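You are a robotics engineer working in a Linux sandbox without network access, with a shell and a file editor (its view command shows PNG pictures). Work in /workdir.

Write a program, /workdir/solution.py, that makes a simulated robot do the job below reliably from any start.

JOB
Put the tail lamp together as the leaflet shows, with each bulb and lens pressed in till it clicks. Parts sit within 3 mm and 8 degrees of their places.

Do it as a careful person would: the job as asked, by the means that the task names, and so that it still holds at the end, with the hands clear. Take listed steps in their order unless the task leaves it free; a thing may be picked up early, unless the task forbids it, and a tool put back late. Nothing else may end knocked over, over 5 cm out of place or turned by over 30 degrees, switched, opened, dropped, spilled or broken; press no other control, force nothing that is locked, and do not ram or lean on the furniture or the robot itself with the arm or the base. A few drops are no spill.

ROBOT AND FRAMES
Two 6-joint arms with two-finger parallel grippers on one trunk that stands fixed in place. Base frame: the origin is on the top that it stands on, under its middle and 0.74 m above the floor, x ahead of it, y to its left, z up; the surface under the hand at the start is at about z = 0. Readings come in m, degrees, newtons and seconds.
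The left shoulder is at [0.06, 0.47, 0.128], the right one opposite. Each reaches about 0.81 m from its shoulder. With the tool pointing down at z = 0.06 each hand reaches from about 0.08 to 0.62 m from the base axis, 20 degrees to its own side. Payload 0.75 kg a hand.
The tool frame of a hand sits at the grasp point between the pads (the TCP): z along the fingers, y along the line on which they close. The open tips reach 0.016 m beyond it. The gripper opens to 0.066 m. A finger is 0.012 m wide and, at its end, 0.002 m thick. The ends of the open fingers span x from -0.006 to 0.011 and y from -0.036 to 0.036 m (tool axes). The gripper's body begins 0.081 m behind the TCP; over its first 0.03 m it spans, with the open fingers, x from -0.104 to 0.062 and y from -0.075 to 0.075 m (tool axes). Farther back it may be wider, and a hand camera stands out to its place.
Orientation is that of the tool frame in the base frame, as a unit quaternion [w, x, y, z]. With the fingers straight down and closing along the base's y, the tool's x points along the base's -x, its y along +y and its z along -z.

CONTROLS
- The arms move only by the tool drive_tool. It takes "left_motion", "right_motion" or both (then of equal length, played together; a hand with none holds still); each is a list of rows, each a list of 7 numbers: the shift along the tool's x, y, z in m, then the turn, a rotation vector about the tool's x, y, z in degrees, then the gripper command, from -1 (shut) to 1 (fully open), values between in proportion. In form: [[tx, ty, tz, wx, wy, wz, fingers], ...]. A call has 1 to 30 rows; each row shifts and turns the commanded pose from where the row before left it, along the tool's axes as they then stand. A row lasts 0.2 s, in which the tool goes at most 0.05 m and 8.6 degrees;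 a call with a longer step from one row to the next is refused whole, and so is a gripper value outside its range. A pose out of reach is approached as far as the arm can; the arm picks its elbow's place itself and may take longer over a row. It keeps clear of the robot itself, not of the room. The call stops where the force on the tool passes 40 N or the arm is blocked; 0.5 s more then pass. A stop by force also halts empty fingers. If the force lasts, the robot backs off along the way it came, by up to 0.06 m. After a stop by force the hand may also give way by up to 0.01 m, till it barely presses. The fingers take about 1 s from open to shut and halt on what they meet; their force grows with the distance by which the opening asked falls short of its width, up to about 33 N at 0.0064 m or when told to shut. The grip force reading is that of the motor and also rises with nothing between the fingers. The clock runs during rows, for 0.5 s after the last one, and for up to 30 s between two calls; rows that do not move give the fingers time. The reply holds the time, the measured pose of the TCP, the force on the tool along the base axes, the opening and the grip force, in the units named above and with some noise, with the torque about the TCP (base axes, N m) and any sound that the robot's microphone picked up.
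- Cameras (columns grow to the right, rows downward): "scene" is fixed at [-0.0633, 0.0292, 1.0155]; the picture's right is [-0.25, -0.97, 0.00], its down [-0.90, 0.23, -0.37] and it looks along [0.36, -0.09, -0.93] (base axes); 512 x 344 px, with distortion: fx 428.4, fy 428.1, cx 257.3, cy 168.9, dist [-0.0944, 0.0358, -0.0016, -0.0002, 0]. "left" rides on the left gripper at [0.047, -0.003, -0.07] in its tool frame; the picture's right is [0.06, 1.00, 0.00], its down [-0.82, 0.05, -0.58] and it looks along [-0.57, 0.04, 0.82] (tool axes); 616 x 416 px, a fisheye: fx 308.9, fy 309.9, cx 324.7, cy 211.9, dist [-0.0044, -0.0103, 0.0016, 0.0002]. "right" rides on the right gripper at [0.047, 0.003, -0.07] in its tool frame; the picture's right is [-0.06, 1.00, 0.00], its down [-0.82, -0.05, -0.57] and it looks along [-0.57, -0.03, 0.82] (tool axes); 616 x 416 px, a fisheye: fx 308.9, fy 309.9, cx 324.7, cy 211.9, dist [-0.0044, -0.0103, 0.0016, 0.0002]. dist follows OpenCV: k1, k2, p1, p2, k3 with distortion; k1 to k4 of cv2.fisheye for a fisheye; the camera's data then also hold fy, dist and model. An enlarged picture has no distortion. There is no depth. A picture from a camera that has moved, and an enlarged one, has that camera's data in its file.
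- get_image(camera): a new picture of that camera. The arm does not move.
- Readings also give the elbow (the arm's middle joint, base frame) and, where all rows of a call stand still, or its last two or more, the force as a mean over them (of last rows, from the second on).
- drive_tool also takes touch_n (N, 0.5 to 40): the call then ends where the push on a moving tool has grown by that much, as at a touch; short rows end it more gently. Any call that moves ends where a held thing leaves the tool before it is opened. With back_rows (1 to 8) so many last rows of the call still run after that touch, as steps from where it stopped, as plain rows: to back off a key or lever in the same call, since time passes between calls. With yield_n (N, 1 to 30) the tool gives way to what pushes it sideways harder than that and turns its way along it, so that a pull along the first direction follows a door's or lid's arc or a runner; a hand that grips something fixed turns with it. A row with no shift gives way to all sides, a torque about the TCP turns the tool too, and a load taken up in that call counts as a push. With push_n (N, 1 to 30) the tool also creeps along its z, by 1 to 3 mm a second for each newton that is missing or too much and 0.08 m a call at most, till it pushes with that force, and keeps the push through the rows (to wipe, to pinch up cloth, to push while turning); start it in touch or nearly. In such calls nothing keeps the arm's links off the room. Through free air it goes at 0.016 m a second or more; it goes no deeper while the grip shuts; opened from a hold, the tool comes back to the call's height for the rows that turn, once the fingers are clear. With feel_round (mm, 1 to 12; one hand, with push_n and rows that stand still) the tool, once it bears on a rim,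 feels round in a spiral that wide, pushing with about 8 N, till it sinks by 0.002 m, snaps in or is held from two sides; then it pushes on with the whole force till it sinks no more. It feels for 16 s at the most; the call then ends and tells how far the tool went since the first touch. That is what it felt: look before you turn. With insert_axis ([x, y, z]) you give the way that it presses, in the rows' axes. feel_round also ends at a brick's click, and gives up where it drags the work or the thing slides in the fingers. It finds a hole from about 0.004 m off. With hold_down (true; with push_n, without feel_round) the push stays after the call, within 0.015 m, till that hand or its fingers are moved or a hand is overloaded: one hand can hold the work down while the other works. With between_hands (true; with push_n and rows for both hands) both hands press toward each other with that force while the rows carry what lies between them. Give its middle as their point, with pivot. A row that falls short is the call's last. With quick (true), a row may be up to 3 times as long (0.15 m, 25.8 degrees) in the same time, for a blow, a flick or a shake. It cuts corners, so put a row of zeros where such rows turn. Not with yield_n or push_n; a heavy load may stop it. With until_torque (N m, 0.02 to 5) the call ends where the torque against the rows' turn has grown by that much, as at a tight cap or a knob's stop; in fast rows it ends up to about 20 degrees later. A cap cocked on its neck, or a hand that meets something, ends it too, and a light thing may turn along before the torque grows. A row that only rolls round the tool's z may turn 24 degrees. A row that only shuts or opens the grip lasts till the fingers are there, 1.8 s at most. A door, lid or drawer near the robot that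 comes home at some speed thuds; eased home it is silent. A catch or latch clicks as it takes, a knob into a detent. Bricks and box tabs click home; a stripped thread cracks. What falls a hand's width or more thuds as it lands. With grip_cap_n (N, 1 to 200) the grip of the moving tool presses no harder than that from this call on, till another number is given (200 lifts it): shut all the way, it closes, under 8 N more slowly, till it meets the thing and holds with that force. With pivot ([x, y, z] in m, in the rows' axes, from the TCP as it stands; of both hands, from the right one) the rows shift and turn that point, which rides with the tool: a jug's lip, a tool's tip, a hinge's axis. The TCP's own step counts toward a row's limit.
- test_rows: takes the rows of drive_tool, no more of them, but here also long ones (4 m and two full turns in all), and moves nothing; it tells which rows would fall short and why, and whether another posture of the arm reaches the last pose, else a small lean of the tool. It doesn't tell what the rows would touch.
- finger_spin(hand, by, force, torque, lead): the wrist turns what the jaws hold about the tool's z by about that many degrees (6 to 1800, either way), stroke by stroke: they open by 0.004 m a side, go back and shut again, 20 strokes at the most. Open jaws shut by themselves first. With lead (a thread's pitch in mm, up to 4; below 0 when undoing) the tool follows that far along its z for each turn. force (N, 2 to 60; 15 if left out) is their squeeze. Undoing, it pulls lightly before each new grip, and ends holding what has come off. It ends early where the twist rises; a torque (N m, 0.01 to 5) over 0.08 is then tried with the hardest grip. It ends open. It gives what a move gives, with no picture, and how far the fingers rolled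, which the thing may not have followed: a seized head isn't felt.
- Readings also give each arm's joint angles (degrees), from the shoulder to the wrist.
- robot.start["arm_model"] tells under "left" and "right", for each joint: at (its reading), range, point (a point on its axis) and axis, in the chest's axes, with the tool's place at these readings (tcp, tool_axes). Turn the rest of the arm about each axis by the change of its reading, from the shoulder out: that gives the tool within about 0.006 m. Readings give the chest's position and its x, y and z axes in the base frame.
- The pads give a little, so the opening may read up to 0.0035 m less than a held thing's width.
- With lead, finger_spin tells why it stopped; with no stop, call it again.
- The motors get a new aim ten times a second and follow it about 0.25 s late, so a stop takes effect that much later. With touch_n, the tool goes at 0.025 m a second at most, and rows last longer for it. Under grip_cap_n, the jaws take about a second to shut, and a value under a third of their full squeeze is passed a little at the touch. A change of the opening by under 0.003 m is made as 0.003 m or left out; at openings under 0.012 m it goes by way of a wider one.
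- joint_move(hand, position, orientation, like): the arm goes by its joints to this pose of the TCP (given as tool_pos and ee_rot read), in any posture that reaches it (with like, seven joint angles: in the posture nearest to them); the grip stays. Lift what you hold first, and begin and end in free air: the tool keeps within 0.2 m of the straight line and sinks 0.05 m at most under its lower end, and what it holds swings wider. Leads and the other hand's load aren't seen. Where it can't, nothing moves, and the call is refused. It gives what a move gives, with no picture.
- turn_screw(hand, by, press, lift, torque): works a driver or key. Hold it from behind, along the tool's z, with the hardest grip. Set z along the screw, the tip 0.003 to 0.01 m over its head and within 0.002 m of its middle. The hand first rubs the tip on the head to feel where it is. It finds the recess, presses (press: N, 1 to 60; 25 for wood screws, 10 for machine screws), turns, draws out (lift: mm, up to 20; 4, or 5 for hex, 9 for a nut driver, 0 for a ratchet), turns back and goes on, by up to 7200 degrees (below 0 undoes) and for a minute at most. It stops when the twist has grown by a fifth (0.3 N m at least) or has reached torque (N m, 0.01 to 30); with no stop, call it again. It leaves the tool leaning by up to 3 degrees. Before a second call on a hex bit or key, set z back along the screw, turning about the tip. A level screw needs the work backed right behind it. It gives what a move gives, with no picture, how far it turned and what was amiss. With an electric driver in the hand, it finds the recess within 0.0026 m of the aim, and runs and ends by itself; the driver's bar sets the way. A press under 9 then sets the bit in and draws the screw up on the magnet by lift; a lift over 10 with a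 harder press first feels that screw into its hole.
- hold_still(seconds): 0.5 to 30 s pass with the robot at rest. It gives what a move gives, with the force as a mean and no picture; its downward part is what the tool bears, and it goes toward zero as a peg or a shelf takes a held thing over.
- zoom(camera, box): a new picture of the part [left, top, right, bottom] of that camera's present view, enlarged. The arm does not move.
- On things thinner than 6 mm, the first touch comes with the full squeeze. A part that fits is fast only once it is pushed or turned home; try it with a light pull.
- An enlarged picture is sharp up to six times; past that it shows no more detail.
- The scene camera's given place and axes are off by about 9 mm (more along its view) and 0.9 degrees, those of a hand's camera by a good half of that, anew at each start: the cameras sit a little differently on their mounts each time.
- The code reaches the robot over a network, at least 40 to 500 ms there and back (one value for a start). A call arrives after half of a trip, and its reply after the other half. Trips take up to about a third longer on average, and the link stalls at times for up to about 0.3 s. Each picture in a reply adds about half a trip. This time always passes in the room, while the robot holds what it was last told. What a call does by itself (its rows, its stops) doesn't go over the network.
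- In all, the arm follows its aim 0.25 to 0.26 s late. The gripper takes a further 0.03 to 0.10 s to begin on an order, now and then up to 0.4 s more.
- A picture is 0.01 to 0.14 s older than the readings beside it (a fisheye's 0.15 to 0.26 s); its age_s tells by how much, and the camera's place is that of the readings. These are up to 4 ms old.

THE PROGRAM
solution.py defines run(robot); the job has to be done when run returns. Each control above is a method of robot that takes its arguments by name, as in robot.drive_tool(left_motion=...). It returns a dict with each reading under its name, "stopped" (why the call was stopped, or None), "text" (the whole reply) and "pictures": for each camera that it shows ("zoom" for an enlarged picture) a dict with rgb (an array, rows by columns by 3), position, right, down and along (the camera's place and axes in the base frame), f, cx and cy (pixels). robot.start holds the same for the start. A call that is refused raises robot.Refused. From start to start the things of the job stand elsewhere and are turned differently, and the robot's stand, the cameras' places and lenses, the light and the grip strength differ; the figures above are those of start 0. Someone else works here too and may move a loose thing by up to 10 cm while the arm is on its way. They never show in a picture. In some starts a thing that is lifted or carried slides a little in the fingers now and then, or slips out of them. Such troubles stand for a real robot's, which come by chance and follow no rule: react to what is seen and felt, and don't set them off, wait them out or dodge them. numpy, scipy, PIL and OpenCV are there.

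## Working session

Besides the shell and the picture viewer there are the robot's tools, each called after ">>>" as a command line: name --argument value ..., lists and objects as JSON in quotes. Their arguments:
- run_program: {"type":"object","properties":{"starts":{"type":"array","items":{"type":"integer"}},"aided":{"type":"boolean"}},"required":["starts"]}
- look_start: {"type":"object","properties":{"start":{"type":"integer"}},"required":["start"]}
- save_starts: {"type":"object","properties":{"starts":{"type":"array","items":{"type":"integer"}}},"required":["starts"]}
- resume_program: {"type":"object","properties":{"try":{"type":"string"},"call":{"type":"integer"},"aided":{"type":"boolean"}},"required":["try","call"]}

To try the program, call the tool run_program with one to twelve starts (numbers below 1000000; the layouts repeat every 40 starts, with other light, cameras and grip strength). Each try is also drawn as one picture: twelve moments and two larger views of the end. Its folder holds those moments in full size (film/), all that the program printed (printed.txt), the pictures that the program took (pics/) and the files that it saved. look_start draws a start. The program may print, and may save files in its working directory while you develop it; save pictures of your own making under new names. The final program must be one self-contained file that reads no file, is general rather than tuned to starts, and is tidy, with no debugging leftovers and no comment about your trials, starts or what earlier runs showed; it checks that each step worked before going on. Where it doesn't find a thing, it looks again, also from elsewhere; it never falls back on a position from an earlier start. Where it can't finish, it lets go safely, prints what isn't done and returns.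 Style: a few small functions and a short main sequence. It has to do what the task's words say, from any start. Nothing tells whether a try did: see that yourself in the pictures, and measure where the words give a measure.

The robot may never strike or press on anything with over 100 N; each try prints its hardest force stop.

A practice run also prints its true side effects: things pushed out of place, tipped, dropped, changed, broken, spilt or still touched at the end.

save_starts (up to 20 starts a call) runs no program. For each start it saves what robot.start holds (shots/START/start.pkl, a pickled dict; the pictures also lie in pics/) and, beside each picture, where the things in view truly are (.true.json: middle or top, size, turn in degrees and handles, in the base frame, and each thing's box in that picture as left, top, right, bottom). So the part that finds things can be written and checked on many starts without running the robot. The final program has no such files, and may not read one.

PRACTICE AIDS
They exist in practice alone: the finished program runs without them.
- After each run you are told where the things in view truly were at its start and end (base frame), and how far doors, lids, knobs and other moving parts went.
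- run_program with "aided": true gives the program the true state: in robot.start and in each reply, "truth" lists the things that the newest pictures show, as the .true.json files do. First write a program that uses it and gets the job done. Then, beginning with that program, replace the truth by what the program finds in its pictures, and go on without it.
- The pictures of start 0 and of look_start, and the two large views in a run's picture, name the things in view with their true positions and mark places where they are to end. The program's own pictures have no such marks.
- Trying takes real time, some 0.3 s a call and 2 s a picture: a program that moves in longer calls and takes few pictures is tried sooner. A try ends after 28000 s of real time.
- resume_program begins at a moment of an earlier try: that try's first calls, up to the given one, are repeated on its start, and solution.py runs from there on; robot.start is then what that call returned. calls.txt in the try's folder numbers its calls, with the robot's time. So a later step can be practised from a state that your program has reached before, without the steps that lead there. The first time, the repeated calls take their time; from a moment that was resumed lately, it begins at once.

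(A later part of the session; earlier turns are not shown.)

```bash
cd /workdir && cat build.sh && wc -l src/* && cat src/a_geom.py src/b_vision.py
```

```text
cd /workdir; cat src/[a-y]_*.py src/z_log.py $1 > solution.py; python3 -c "import ast;ast.parse(open('solution.py').read())"; python3 -m pyflakes solution.py 2>/dev/null | head
   73 src/a_geom.py
  244 src/b_vision.py
  118 src/c_shapes.py
  186 src/d_arm.py
  128 src/e_bench.py
  252 src/f_find.py
  146 src/g_plan.py
  275 src/h_work.py
   42 src/z_log.py
 1464 total
"""Puts the tail lamp together: reflector, stop bulb, amber bulbs, stop lens, indicator lenses.

Lengths are in mm, angles in degrees, and poses are 4 x 4 matrices in the base frame.
"""
from collections import namedtuple
from contextlib import suppress
from functools import cache
from itertools import product

import cv2
import numpy as np
from numpy.lib.stride_tricks import sliding_window_view
from numpy.linalg import inv, norm
from scipy.ndimage import gaussian_filter1d
from scipy.optimize import least_squares
from scipy.spatial import ConvexHull
from scipy.spatial.transform import Rotation


# ---------------------------------------------------------------- geometry

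def frame(rot=np.eye(3), pos=(0, 0, 0)):
    pose = np.eye(4)
    pose[:3, :3], pose[:3, 3] = rot, pos
    return pose


def shift(x=0, y=0, z=0):
    pose = np.zeros((*np.broadcast(x, y, z).shape, 4, 4)) + np.eye(4)
    pose[..., 0, 3], pose[..., 1, 3], pose[..., 2, 3] = x, y, z
    return pose


def turn(axis, angle):
    i, j = {'x': (1, 2), 'y': (2, 0), 'z': (0, 1)}[axis]
    pose = np.zeros((*np.shape(angle), 4, 4)) + np.eye(4)
    pose[..., i, i] = pose[..., j, j] = np.cos(np.radians(angle))
    pose[..., j, i] = np.sin(np.radians(angle))
    pose[..., i, j] = -pose[..., j, i]
    return pose


def twist(v):
    """The pose given by a shift and a rotation vector."""
    return frame(Rotation.from_rotvec(v[3:], degrees=True).as_matrix(), v[:3])


def untwist(pose):
    return np.r_[pose[:3, 3], Rotation.from_matrix(pose[:3, :3]).as_rotvec(degrees=True)]


def apply(pose, points):
    return np.asarray(points) @ pose[:3, :3].T + pose[:3, 3]


def grid(x, y, z):
    """The points with these coordinates; two of them are ranges."""
    return np.stack(np.meshgrid(x, y, z, indexing='ij'), -1).squeeze()


def unit(v):
    return v / (norm(v, axis=-1, keepdims=True) + 1e-12)


def heading(v):
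    return np.degrees(np.arctan2(v[1], v[0]))


def angle(a, b):
    return np.degrees(np.arccos(np.clip(unit(np.array(a)) @ unit(np.array(b)), -1, 1)))


DOWN = turn('y', 180)


# ---------------------------------------------------------------- matching shapes to pictures

# Brightness and warmth (red less blue) of the materials that always look the same.
LOOKS = {'table': (0, 0), 'wood': (0, 1), 'wall': (-1, -0.2), 'floor': (2, 0), 'finger': (-2, 0), 'paper': (2, 0),
         'amber': (0, 3), 'red': (0, 3), 'glass': (1, -0.3), 'wire': (-2, -0.3)}


class Shape:
    """A union of convex solids, each given as a material and its corners, with points along their edges.

    Solids whose material is 'hollow' are cut out of the others instead, from the outside in.
    """

    def __init__(self, solids, spacing=3):
        self.materials = np.array([material for material, _ in solids])
        self.corners = np.vstack([corners for _, corners in solids]).astype(float)
        self.planes, ends, shares, first = [], [], [], 0
        for _, corners in solids:
            hull = ConvexHull(corners)
            self.planes.append(np.unique(hull.equations.round(5), axis=0))
            for face, side in np.argwhere(hull.neighbors > np.arange(hull.nsimplex)[:, None]):
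                if hull.equations[face, :3] @ hull.equations[hull.neighbors[face, side], :3] < 0.999:
                    a, b = np.delete(hull.simplices[face], side) + first
                    count = max(1, round(norm(self.corners[a] - self.corners[b]) / spacing))
                    ends += [(a, b)] * count
                    shares += list((np.arange(count) + 0.5) / count)
            first += len(corners)
        self.ends, self.shares = np.array(ends), np.array(shares)[:, None]
        self.on_wire = np.array([material == 'wire' for material, corners in solids for _ in corners])[self.ends[:, 0]]
        start, end = self.corners[self.ends.T]
        self.points, self.tangents = start + (end - start) * self.shares, unit(end - start)
        self.middle = (self.corners.min(0) + self.corners.max(0)) / 2
        self.radius = norm(self.corners - self.middle, axis=1).max()

    def distance(self, points):
        """About how far each point is from the shape, whose hollows count as open at the top."""
        solid, hollow = np.inf, -np.inf
        for planes, material in zip(self.planes, self.materials):
            gaps = planes[:, :3] @ points.T + planes[:, 3:]
            if material == 'hollow':
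                hollow = np.maximum(hollow, -gaps[planes[:, 2] < 0.99].max(0))
            else:
                solid = np.minimum(solid, gaps.max(0))
        return np.maximum(solid, hollow)


def cast(bodies, eye, rays):
    """The distance and the material that each ray meets first; bodies are pairs of a shape and a pose.

    Glass is met at its far side, so that what lies within it shows.
    """
    depth, material = np.full(len(rays), np.inf), np.full(len(rays), 'table', 'U12')
    for shape, pose in bodies:
        origin, local = apply(inv(pose), eye), (rays @ pose[:3, :3]).T
        spans = []
        for planes, name in zip(shape.planes, shape.materials):
            slope = planes[:, :3] @ local + 1e-12
            reach = -(planes @ np.r_[origin, 1])[:, None] / slope
            spans.append((np.where(slope < 0, reach, -np.inf).max(0), np.where(slope < 0, np.inf, reach).min(0), name))
        hollows = [span for span in spans if span[2] == 'hollow']
        for near, far, name in spans[:len(spans) - len(hollows)]:
            wall = near
            for enter, leave, _ in hollows:
                wall = np.where((enter < wall) & (wall < leave), leave, wall)
            surface = far if name == 'glass' else wall
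            hit = (wall < far) & (far > 0) & (surface < depth)
            depth[hit], material[hit] = surface[hit], np.where(wall > near, 'hollow', name)[hit]
    return depth, material


def given_pose(picture):
    u, _, vt = np.linalg.svd(np.array([picture['right'], picture['down'], picture['along']]).T)
    return frame(u @ vt, np.array(picture['position']) * 1000)


class View:
    """A picture, the pose of its camera, and the bodies of the arms as they stood."""

    def __init__(self, picture, pose, arms=()):
        self.pose, self.arms, self.rgb = pose, arms, np.asarray(picture['rgb'], np.float32)
        self.focal = np.array([picture['f'], picture.get('fy', picture['f'])])
        self.centre = np.array([picture['cx'], picture['cy']]) - 0.5
        self.fisheye, self.dist = picture.get('model') == 'fisheye', picture.get('dist', np.zeros(5))
        self.size = np.array(self.rgb.shape[1::-1])

    @property
    def eye(self):
        return self.pose[:3, 3]

    def project(self, points):
        local = apply(inv(self.pose), points)
        flat, depth = local[..., :2], local[..., 2:]
        if self.fisheye:
            angle = np.arctan2(norm(flat, axis=-1, keepdims=True), depth)
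            flat = unit(flat) * angle * np.polyval([*self.dist[::-1], 1], angle ** 2)
        else:
            k1, k2, p1, p2, k3 = self.dist
            flat = flat / np.maximum(depth, 0.01)
            square = np.minimum((flat ** 2).sum(-1, keepdims=True), 2)
            flat = flat * (np.polyval([k3, k2, k1, 1], square) + 2 * flat @ [[p2], [p1]]) + square * [p2, p1]
        return flat * self.focal + self.centre

    def shows(self, points):
        pixels = self.project(points)
        return ((pixels > 3) & (pixels < self.size - 4)).all(-1) & (unit(points - self.eye) @ self.pose[:3, 2] > 0.5)

    def scale(self, point):
        """Pixels to the mm at a point, or at each of several."""
        return norm(self.project(point + self.pose[:3, 0]) - self.project(point), axis=-1)

    def tones(self, pixels, blur):
        """Brightness, warmth and a level to measure contrast by, at these pixels."""
        rgb = cv2.GaussianBlur(128 * (self.rgb / 128) ** 1.5, (0, 0), blur)
        rgb = cv2.remap(rgb, pixels.astype(np.float32), None, cv2.INTER_CUBIC, borderMode=cv2.BORDER_REPLICATE)
        grey = rgb.mean(-1)
        return np.stack([grey, 2 * (rgb[..., 0] - rgb[..., 2])], -1), grey + 25


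def outline(view, shape, pose, others=()):
    """The edge points that show between two materials: indices, sideways directions and the change of look."""
    points = apply(pose, shape.points)
    index = np.flatnonzero(view.shows(points))
    sight = points[index] - view.eye
    depth = norm(sight, axis=1)
    side = unit(np.cross(sight, shape.tangents[index] @ pose[:3, :3].T))
    (near_a, a), (near_b, b) = (cast([(shape, pose), *others], view.eye, unit(sight + side * s)) for s in (0.1, -0.1))
    keep = (a != b) & (np.minimum(near_a, near_b) > depth - 1.5)
    look_a, look_b = (np.array([LOOKS.get(m, (np.nan, np.nan)) for m in names[keep]]).reshape(-1, 2) for names in (a, b))
    return index[keep], side[keep], np.nan_to_num(unit(look_a - look_b))


def shares(normals, sizes=1):
    """Weights that add up to 1 and make the edges of each direction count alike."""
    normals = unit(normals) * np.sqrt(sizes)
    return (normals @ inv(normals.T @ normals + np.eye(2)) * normals).sum(1) / 2


Match = namedtuple('Match', 'index pixels normal offset weight size')
Fit = namedtuple('Fit', 'pose quality')


def match(view, shape, pose, others, reach):
    """The three strongest edges of the picture within reach of each outline point.

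    Normals are scaled to give mm, and size is how much of the outline's length in the picture a point stands for.
    """
    index, side, change = outline(view, shape, pose, [*view.arms, *others])
    if not len(index):
        return Match(index, side[:, :2], side[:, :2], side, side, side[:, :1])
    points = apply(pose, shape.points[index])
    pixels = view.project(points)
    tangent = view.project(points + shape.tangents[index] @ pose[:3, :3].T * 0.1) - pixels
    size, normal = norm(tangent, axis=1, keepdims=True), unit(tangent)[:, ::-1] * (1, -1)
    scale = np.average(view.scale(points), weights=size[:, 0])
    normal *= np.sign(((view.project(points + side) - pixels) * normal).sum(1))[:, None]
    step = max(2, reach * scale) / 12
    steps, blur = np.arange(-14, 15) * step, max(0.7, 1.5 * step)
    tones, level = view.tones(pixels[:, None] + normal[:, None] * steps[:, None], blur)
    slope = np.gradient(tones, steps, axis=1) / level.mean(1)[:, None, None] * np.hypot(blur, 1) * 2.5
    edge = np.where(change.any(1)[:, None], (slope * change[:, None]).sum(2), norm(slope, axis=2))
    before, here, after = edge[:, :-2], edge[:, 1:-1], edge[:, 2:]
    peaks = np.where((here >= before) & (here > after) & (here > 0.03), here, 0)
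    offset = steps[1:-1] + step * np.clip(0.5 * (before - after) / np.minimum(before - 2 * here + after, -1e-9), -1, 1)
    best = np.arange(len(index))[:, None], np.argsort(-peaks)[:, :3]
    return Match(index, pixels, normal / scale, offset[best] / scale, np.minimum(peaks[best] / 0.15, 1), size / size.mean())


def fit(views, shape, pose, slack, others=(), reaches=(4, 2.5, 1.5, 0.7), axes=None, play=0.7):
    """Moves a shape till its outline lies on the pictures' edges; quality is the share of the outline that does.

    Slack is how far it may be expected to shift along and turn about the given axes, and play how far the other
    cameras may be off against the first. At each reach, the best of many nearby trials is kept.
    """
    axes = shift(*apply(pose, shape.middle)) if axes is None else axes

    def poses(v):
        moved = axes @ twist(v[:6] * slack) @ inv(axes) @ pose
        return [moved] + [shift(*view.pose[:3, :2] @ off * play) @ moved for view, off in zip(views[1:], v[6:].reshape(-1, 2))]

    def outline_shift(v):
        return np.concatenate([((view.project(apply(seen, shape.points[m.index])) - m.pixels) * m.normal).sum(1)
                               for view, seen, m in zip(views, poses(v), matches)])

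    v, random = np.zeros(4 + 2 * len(views)), np.random.default_rng(0)
    for reach in reaches:
        matches = [match(view, shape, seen, others, reach) for view, seen in zip(views, poses(v))]
        offset, weight = np.vstack([m.offset for m in matches]), np.vstack([m.weight for m in matches])
        if len(weight) < 12:
            return Fit(pose, 0)
        trust = np.vstack([m.weight * m.size * min(1, 60 / (1 + len(m.index))) for m in matches]) / (0.4 * reach) ** 2
        share = np.concatenate([shares(m.normal, m.size) for m in matches]) / len(views)
        prior = np.eye(len(v))
        slope = np.array([outline_shift(v + e) for e in prior * 1e-5]) * 1e5
        trials = random.multivariate_normal(0 * v, inv(slope * share @ slope.T / (0.25 * reach) ** 2 + prior), round(10 * reach ** 2))
        trials[0] = 0
        for width in np.array([0.3, 0.25, 0.2, 0.15, 0.15]) * max(reach, 1.5):
            error = (trials @ slope)[..., None] - offset
            pull = trust / (1 + (error / width) ** 2) ** 2
            trials -= np.linalg.solve(slope * pull.sum(2)[:, None] @ slope.T + prior,
                                      ((pull * error).sum(2) @ slope.T + v + trials)[..., None])[..., 0]
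        agreement = (weight / (1 + (((trials @ slope)[..., None] - offset) / width) ** 4)).max(2) @ share
        best = np.argmax(agreement - 0.01 * ((v + trials) ** 2).sum(1))
        v = v + trials[best]
    return Fit(poses(v)[0], float(agreement[best]))


def search(view, shape, poses, span, cell):
    """Slides each of the poses over the table by up to span; gives the best places as Fits, the best first."""
    middle = apply(poses[0], shape.middle)
    inner, outer = round(span / cell), round(2 * shape.radius / cell)
    axis = np.arange(-inner - outer, inner + outer + 1) * cell
    ground = middle + np.stack(np.broadcast_arrays(axis[:, None], axis, 0), -1)
    tones, level = view.tones(view.project(ground), max(0.7, 0.8 * cell * view.scale(middle)))
    free = np.isinf(cast(view.arms, view.eye, unit(ground - view.eye).reshape(-1, 3))[0]).reshape(level.shape)
    shown = cv2.erode(np.float32(free & view.shows(ground)), np.ones((5, 5)))
    slope = np.stack(np.gradient(tones, axis=(0, 1)), -1) * (3 * shown / level)[..., None, None]

    @cache
    def response(angle, *change):
        across, along = (slope @ turn('z', angle)[:2, k].astype('f') for k in (0, 1))
        edge = across @ np.float32(change) if any(change) else norm(across, axis=2)
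        return np.clip((edge - 0.7 * norm(along, axis=2)) / 0.25, -0.4, 1)

    def flattened(points):
        return (view.eye + (points - view.eye) * (middle[2] - view.eye[2]) / (points - view.eye)[:, 2:] - middle)[:, :2]

    scores = np.zeros((len(poses), 2 * inner + 1, 2 * inner + 1), 'f')
    for score, pose in zip(scores, poses):
        index, side, change = outline(view, shape, pose)
        points = apply(pose, shape.points[index])
        spots = flattened(points)
        normal = (flattened(points + shape.tangents[index] @ pose[:3, :3].T) - spots)[:, ::-1] * (1, -1)
        normal *= np.sign(((flattened(points + side) - spots) * normal).sum(1))[:, None]
        picks = np.searchsorted(np.cumsum(shares(normal * ~shape.on_wire[index, None])), (np.arange(100) + 0.5) / 100)
        for k, count in zip(*np.unique(picks[picks < len(index)], return_counts=True)):
            i, j = np.clip(np.round(spots[k] / cell).astype(int) + outer, 0, 2 * outer)
            window = response(round(heading(normal[k]) / 15) * 15, *change[k].round(1))
            score += window[i:i + len(score), j:j + len(score)] * (count / 100)
    top = 0.99 * scores.max(0) + 0.01 * cv2.GaussianBlur(scores.max(0), (0, 0), 2)
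    peaks = np.argwhere((top == cv2.dilate(top, np.ones((int(shape.radius / cell / 2) * 2 + 1,) * 2))) & (top > 0.1))
    found = [Fit(shift(*(p - inner) * cell) @ poses[scores[:, p[0], p[1]].argmax()], top[p[0], p[1]]) for p in peaks]
    return sorted(found, key=lambda f: -f.quality)[:8] or [Fit(poses[0], 0)]
```

```bash
cd /workdir && cat src/c_shapes.py src/d_arm.py
```

```text
# ---------------------------------------------------------------- the things

def ring(half_x, half_y, z, cut=0, x=0, y=0):
    """The corners of a level rectangle, cut off by so much."""
    return [(x + i * a, y + j * b, z) for i in (-1, 1) for j in (-1, 1) for a, b in ((half_x - cut, half_y), (half_x, half_y - cut))]


def block(half_x, half_y, low, high, cut=0, x=0, y=0):
    return ring(half_x, half_y, low, cut, x, y) + ring(half_x, half_y, high, cut, x, y)


def capped(material, corners):
    """A solid whose top counts as another material, so that the edges round the top belong to the outline."""
    top = max(z for _, _, z in corners)
    return [(material, corners), (material + ' top', [(x, y, z + d) for x, y, z in corners if z == top for d in (-0.02, 0.02)])]


def housing_shape():
    solids = [('wood', block(49.9, 140, 0.8, 10)), ('wall', block(32, 119.1, 15.6, 19.3)), ('floor', block(26, 113.1, 19, 20.85))]
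    for s in (-1, 1):
        section = (30.9, 19), (30.9, 32.4), (28, 32.4), (26, 26.4), (26, 19)
        solids += capped('wall', [(s * x, y, z) for x, z in section for y in (-118, 118)])
        for section in (((118, 19), (118, 32.4), (115.1, 32.4), (113.1, 26.4), (113.1, 19)),
                        ((63.05, 19), (63.05, 26.4), (61.05, 32.4), (56.05, 32.4), (54.05, 26.4), (54.05, 19))):
            solids += capped('wall', [(x, s * y, z) for y, z in section for x in (-30, 30)])
        solids += capped('socket', block(5.05, 8.5, 20.85, 31.4, y=s * SIDE_SOCKET))
    return Shape(solids + capped('socket', block(5.5, 11, 20.85, 31.4)), 4)


def bulb_shape(glass, profile, base, half_thick, half_wide, *wires):
    """A bulb that stands on the tip of its wedge; the profile gives the glass's radius by height."""
    around = np.radians(np.arange(0, 360, 20))
    return Shape([(glass, [(r * np.cos(a), r * np.sin(a), z) for z, r in profile for a in around]),
                  (base, ring(half_thick - 0.5, half_wide - 0.7, 0) + block(half_thick, half_wide, 1.6, 12.5)),
                  *[('wire', corners) for corners in wires]], 1.2)


def lens_shape(colour, half_y, height):
    return Shape([(colour, block(25.7, half_y - 3.3, 0, 8, 4)),
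                  (colour, ring(29, half_y, 7, 5.5) + ring(27.7, half_y - 1.3, height - 1.7, 3.4) + ring(26.7, half_y - 2.3, height, 2.9))])


def fingers(gap):
    """Each finger tapers to its tip, and its inner face leans inward."""
    return [('finger', [(x, s * (gap / 2 + y), TIP) for x in (-2.9, 7.1) for y in (0, 1.7)]
             + [(x, s * (gap / 2 + y), -62) for x in (-31.2, 22.3) for y in (8, 37)]) for s in (-1, 1)]


@cache
def hand_shape(gap):
    return Shape(fingers(gap) + BODY, 10)


SIDE_SOCKET, TIP, WIDEST = 88.05, 16, 66
HOUSING = housing_shape()
RACK = Shape([('wood', block(27.5, 80, 0, 8))] + [('rack', block(9, half, 8, 21, y=y)) for y, half in ((-50, 11), (0, 14), (50, 11))], 4)
LEAFLET = Shape([('paper', ring(96, 210, 0) + ring(1, 210, 265, x=38))], 10)
REFLECTOR = Shape([*capped('chrome', ring(11, 17, 0) + block(21.6, 48.1, 19.2, 25.99, 5)),
                   ('hollow', ring(9.5, 15.5, 2) + block(19.5, 46, 21, 26.02, 4)), ('hollow', block(6, 11.8, -0.02, 2.02))], 2.5)
STOP_BULB = bulb_shape('glass', ((12.1, 8.15), (24.1, 13.1), (34, 13), (41, 10.35), (45.8, 3.5)), 'wedge', 2.55, 7.9,
                       block(0.33, 0.33, 13, 33.2, y=-3.8), block(0.33, 0.33, 13, 33.2, y=3.8), block(0.25, 3.8, 32.9, 33.4))
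AMBER_BULB = bulb_shape('amber', ((12, 4.75), (19.6, 7.6), (31.1, 7.45), (34.9, 6.05), (37.7, 2.3)), 'amber', 1.35, 4.75)
AMBER_WEDGE = Shape([('face', block(1.35, 4.75, 0, 12)), ('side', block(1.34, 4.76, 0, 12))]
                    + [('wire', block(1.36, 0.25, 0, 12, y=y)) for y in (-2.37, 2.37)])
STOP_LENS, INDICATOR_LENS = lens_shape('red', 57, 45.7), lens_shape('amber', 28, 39)

BODY = [('arm', corners) for corners in (block(46, 79, -115, -77, x=8), block(39, 30, -139, -84, x=-69),
                                         block(22, 24, -115, -80, x=46), block(39, 39, -225, -111))]
HAND_BODY = Shape(BODY, 10)
FOREARM = Shape([('arm', block(30, 45, -25, 300))], 25)
SHOULDER_TOP = Shape([('arm', block(50, 60, 250, 310, x=30))], 60)
WALL = Shape([('room', block(200, 900, 0, 900, x=200))], 900)
ROOM = Shape([('table', block(900, 900, -200, 0)), ('room', block(900, 200, 0, 900, y=-812)),
              ('arm', block(30, 30, 0, 900, 17)), ('arm', block(50, 50, 0, 60, 29))]
             + [('arm', corners) for y in (-470, 470) for corners in (block(106, 106, 0, 25, 62, 60, y), block(90, 90, 0, 175, 53, 60, y))], 900)


class Part(namedtuple('Part', 'name shape tint period width grip bites squeeze y hover entry release seat')):
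    """A part: its colour, after how many degrees of yaw it looks the same, how it is held, and where it goes.

    It is held across its width at the height grip, with the fingertips one of bites beyond. Its foot clears all in
    the housing at the height hover, enters its place at entry, may be let go at release, and is home at seat.
    """

    @property
    def is_bulb(self):
        return 'bulb' in self.name

    @property
    def is_lens(self):
        return 'lens' in self.name

    def lying(self, tilt):
        """Its pose on the table, tilted so, with its middle over the origin."""
        pose = tilt @ shift(*-self.shape.middle)
        return shift(z=-apply(pose, self.shape.corners)[:, 2].min()) @ pose

    def resting(self, roll=0):
        return self.lying(turn('x', 90 * self.is_bulb) @ turn('z', roll))

    def tumbles(self):
        """The other poses in which a fall may leave it: on any side, on the table or the housing, or aslant over an edge."""
        sides = [] if self.is_bulb else [turn('y', 61)] if self.shape is REFLECTOR else [turn('y', 90), turn('x', 90)]
        flat = [self.lying(side) for side in sides + [DOWN] * bool(sides)]
        aslant = [self.lying(turn(axis, 25) @ self.resting()) for axis in 'xy'[:2 - self.is_bulb]]
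        return flat + [shift(z=self.seat)] + [shift(z=26) @ pose for pose in flat or [self.resting()]] + [shift(z=z) @ pose for pose in aslant for z in (4, 24)]


GREY, AMBER, RED = (0, 0), (0.24, 0.23), (0.48, 0)
PARTS = [Part('reflector', REFLECTOR, GREY, 180, 43, 22, (12, 9, 6, 2), 20, 0, 50, 31.4, 25, 20.85),
         Part('stop bulb', STOP_BULB, GREY, 360, 26, 32, (9, 7, 4), 20, 0, 58, 31.4, 25, 20.2),
         Part('left amber bulb', AMBER_BULB, AMBER, 360, 15, 25.5, (5.5, 4.2, 3), 20, SIDE_SOCKET, 52, 31.4, 23.5, 20.2),
         Part('right amber bulb', AMBER_BULB, AMBER, 360, 15, 25.5, (5.5, 4.2, 3), 20, -SIDE_SOCKET, 52, 31.4, 23.5, 20.2),
         Part('stop lens', STOP_LENS, RED, 180, 57, 25, (8, 4), 30, 0, 80, 47, 27.3, 26.2),
         Part('left indicator lens', INDICATOR_LENS, AMBER, 90, 57, 22, (8, 4), 30, SIDE_SOCKET, 82, 32.4, 27.3, 26.2),
         Part('right indicator lens', INDICATOR_LENS, AMBER, 90, 57, 22, (8, 4), 30, -SIDE_SOCKET, 82, 32.4, 27.3, 26.2)]


# ---------------------------------------------------------------- the arms

LOW, HIGH = np.array([(-40, -70, 25, -165, 10, -171), (76.2, 67, 165, 165, 122, 171)])    # joint range in use
FRICTION = np.array([0.28, 0.66, 0.45, 0.1, 0.1, 0.28])      # how far a moving joint trails its aim
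SAG = np.array([0, 2.36, 1.65, 2.5, 2, 0]) / 1000            # how far a joint hangs, by its lever
GIVE = np.array([1.33, 0.216, 0.252, 5.7, 1.55, 5.7]) / 1000   # how far a joint gives way, by its torque
PARK = np.array([5, -15, 90, 0, 90, 0])
SLIDE = 18                                                   # room left under a held part, which may slide in the fingers


class Trouble(Exception):
    """A step did not go as meant."""


def persist(step, bench):
    """Takes a step, and after a mishap takes it anew, four times at most."""
    for _ in range(3):
        with suppress(Trouble):
            return step(bench)
    return step(bench)


class Link:
    """The robot's controls. Keeps both arms' readings fresh, counts the snaps that are heard, and takes a refusal as Trouble."""

    def __init__(self, robot):
        self.robot, self.start, self.snaps = robot, robot.start, 0
        self.arms = [Arm(self, 'left'), Arm(self, 'right')]

    def call(self, control, **arguments):
        try:
            reply = getattr(self.robot, control)(**arguments)
        except self.robot.Refused as refusal:
            raise Trouble(refusal) from refusal
        self.snaps += reply['text'].count('snap')
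        for arm in self.arms if control != 'zoom' else ():
            arm.note(reply)
        return reply


class Arm:
    """One arm. Its true joint angles q are the read ones plus zero, which may depart from usual_zero in one posture.

    To bring the read angles to goal, the motors are given an aim that makes up for sag, for the drag of friction,
    and for the bias that is left over. Mount is the camera's pose on the tool.
    """

    def __init__(self, link, name):
        self.link, self.name, self.side = link, name, 1 if name == 'left' else -1
        self.zero, self.usual_zero, self.bias = np.zeros((3, 6))
        self.opening, self.load, self.mishaps = WIDEST, None, []
        self.note(link.start)
        self.goal, self.aim, self.adrift = self.read, self.read, True
        self.mount = inv(self.tool) @ given_pose(link.start['pictures'][name])

    @property
    def q(self):
        return self.read + self.zero

    @property
    def tool(self):
        return self.fk(self.q)

    def links(self, q):
        upper = shift(60, 470 * self.side, 128) @ turn('z', -self.side * q[0]) @ turn('y', q[1])
        fore = upper @ shift(60, 0, 300) @ turn('y', q[2])
        wrist = fore @ shift(z=300) @ turn('z', -self.side * q[3]) @ turn('y', q[4])
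        return upper, fore, wrist, wrist @ turn('z', -self.side * q[5]) @ shift(z=199.7)

    def fk(self, q):
        return self.links(q)[3]

    def ik(self, tool):
        """The joint angles for a tool pose, or for an array of them."""
        x, y, z = np.moveaxis((tool @ (0, 0, -199.7, 1))[..., :3] - (60, 470 * self.side, 128), -1, 0)
        upper = np.hypot(60, 300)
        bend = np.arccos(np.clip((x * x + y * y + z * z - upper ** 2 - 300 ** 2) / (600 * upper), -1, 1))
        pitch = np.arctan2(np.hypot(x, y), z) - np.arctan2(300 * np.sin(bend), upper + 300 * np.cos(bend))
        swing, pitch, bend, crank = heading((x, y)), np.degrees(pitch), np.degrees(bend), heading((300, 60))
        rest = np.moveaxis(turn('y', -pitch - bend) @ turn('z', -swing) @ tool, (-2, -1), (0, 1))
        roll, tip, spin = heading(rest[:, 2]), heading((rest[2, 2], np.hypot(*rest[:2, 2]))), heading((-rest[2, 0], rest[2, 1]))
        return np.stack([-self.side * swing, pitch - crank, bend + crank, -self.side * roll, tip, -self.side * spin], -1)

    def reaches(self, q, spare=0):
        return ((LOW + spare < q - self.zero) & (q - self.zero < HIGH - spare)).all()

    def dread(self, q):
        """What it costs that joint angles are near those at which a step went wrong."""
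        return sum(30 * np.exp(-norm((q - self.zero - read)[..., :5], axis=-1) / 12) for read in self.mishaps)

    def levers(self, q):
        """Each joint's torque (N mm) for a force of 1 N that the tool exerts downward."""
        upper, fore, wrist, tool = self.links(q)
        axes = [(0, 0, 1), upper[:3, 1], fore[:3, 1], -self.side * fore[:3, 2], wrist[:3, 1], -self.side * tool[:3, 2]]
        return -np.cross(axes, [(tool - link)[:3, 3] for link in (upper, upper, fore, wrist, wrist, wrist)])[:, 2]

    def bodies(self, q, gap=None):
        upper, fore, _, tool = self.links(q)
        return [(hand_shape(round(self.gap if gap is None else gap)), tool), (FOREARM, fore), (SHOULDER_TOP, upper)]

    def note(self, reply):
        w, *xyz = reply[self.name + '_ee_rot']
        self.read = self.ik(frame(Rotation.from_quat([*xyz, w]).as_matrix(), np.array(reply[self.name + '_tool_pos']) * 1000))
        self.gap, self.reply = reply[self.name + '_finger_gap'] * 1000, reply

    def anchor(self):
        """Commands the present pose outright, so that the aim, from which all rows count, is known."""
        self.goal, self.aim = self.read, self.read - SAG * self.levers(self.read)
        pose = self.fk(self.aim)
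        *xyz, w = Rotation.from_matrix(pose[:3, :3]).as_quat().tolist()
        self.link.call('joint_move', hand=self.name, position=(pose[:3, 3] / 1000).tolist(), orientation=[w, *xyz],
                       like=np.insert(self.aim, 2, 0).tolist())
        self.adrift = False

    def steps(self, start, end):
        """The rows, in mm, that turn all joints evenly from start to end."""
        count, pace = 1, 25 if self.load else 45
        while True:
            poses = [self.fk(q) for q in np.linspace(start, end, count + 1)]
            steps = np.array([untwist(inv(a) @ b) for a, b in zip(poses, poses[1:])])
            excess = max(norm(steps[:, :3], axis=1).max() / pace, norm(steps[:, 3:], axis=1).max() / 8.4)
            if excess <= 1:
                return list(steps)
            count = int(count * excess) + 1

    def send(self, aims, **options):
        """Leads the arm's aim through these read joint angles."""
        steps = [step for pair in zip([self.aim, *aims], aims) for step in self.steps(*pair)]
        rows = [[*(step[:3] / 1000).tolist(), *step[3:].tolist(), 2 * self.opening / WIDEST - 1] for step in steps]
        for first in range(0, len(rows), 30):
            self.link.call('drive_tool', **{self.name + '_motion': rows[first:first + 30]}, **options)
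            if self.reply['stopped'] or 'out of reach' in self.reply['text']:
                self.give_up(self.reply['stopped'] or 'a pose was out of reach')
        self.aim = aims[-1]

    def follow(self, path, push=0):
        """Moves through these joint angles and comes to rest, pushing down by so many N; then eases off, lest it creep on."""
        aims, drag = [], 0
        for q in path:
            drag, self.goal = np.clip(drag + (q - self.zero - self.goal) / 0.07, -1, 1), q - self.zero
            aims.append(self.goal + (GIVE * push - SAG) * self.levers(q) + FRICTION * drag + self.bias)
        self.send(list(np.minimum(aims + aims[-1:] * 2 + [aims[-1] - FRICTION * drag], HIGH + (0.2, 2, 2, 2, 2, 2))))
        if not push and not self.adrift and norm((self.tool - self.fk(path[-1]))[:3, 3]) > 18:
            self.give_up('something is in the way')
        log('moved', self.name, push, goal=self.goal, read=self.read, aim=self.aim, drag=drag, bias=self.bias, force=self.reply[self.name + '_force'])

    def glide(self, tool, step=10, push=0):
        """Moves straight to a pose."""
        start = self.fk(self.goal + self.zero)
        way = untwist(inv(start) @ tool)
        count = int(max(norm(way[:3]), 3 * norm(way[3:])) / step) + 1
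        self.follow([self.ik(start @ twist(way * k / count)) for k in range(1, count + 1)], push)

    def settle(self, tool, tolerance=0.8, run_up=(0, 0, 8), tries=4):
        """Comes to a pose with a run-up in which every joint moves, and again till the fingertips are within tolerance."""
        goal = self.ik(tool)
        back = self.ik(shift(*run_up) @ tool) - goal
        wiggle = np.copysign(np.maximum(0.5 - abs(back), 0), back)
        for attempt in range(tries):
            self.bias = self.bias + (0.55 * (goal - self.q) if attempt else 0)
            self.follow([goal + back * k + wiggle * k * k for k in (1, 0.6, 0.3, 0.1, 0)])
            miss = ((self.tool - tool) @ (0, 0, TIP, 1))[:3]
            if norm(miss * (1, 1, 0.35)) < tolerance:
                break
            if norm(miss) > 12:
                self.give_up('something is in the way')

    def lower(self, tool, height):
        """Comes down on a pose from this height, step by step, till it is there or is held up."""
        self.settle(shift(z=height) @ tool, 2)
        error = self.tool[2, 3] - tool[2, 3] - height
        for left in range(height - 4, -1, -4):
            self.glide(shift(z=left - error) @ tool, 2)
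            if self.tool[2, 3] - tool[2, 3] > left + 4:
                break

    def give_up(self, why):
        self.goal, self.aim, self.adrift, self.bias = self.read, self.read, True, 0
        self.mishaps.append(self.read)
        raise Trouble(why)

    def grip(self, opening, **options):
        self.opening = min(opening, WIDEST)
        self.send([self.aim], **options)
```

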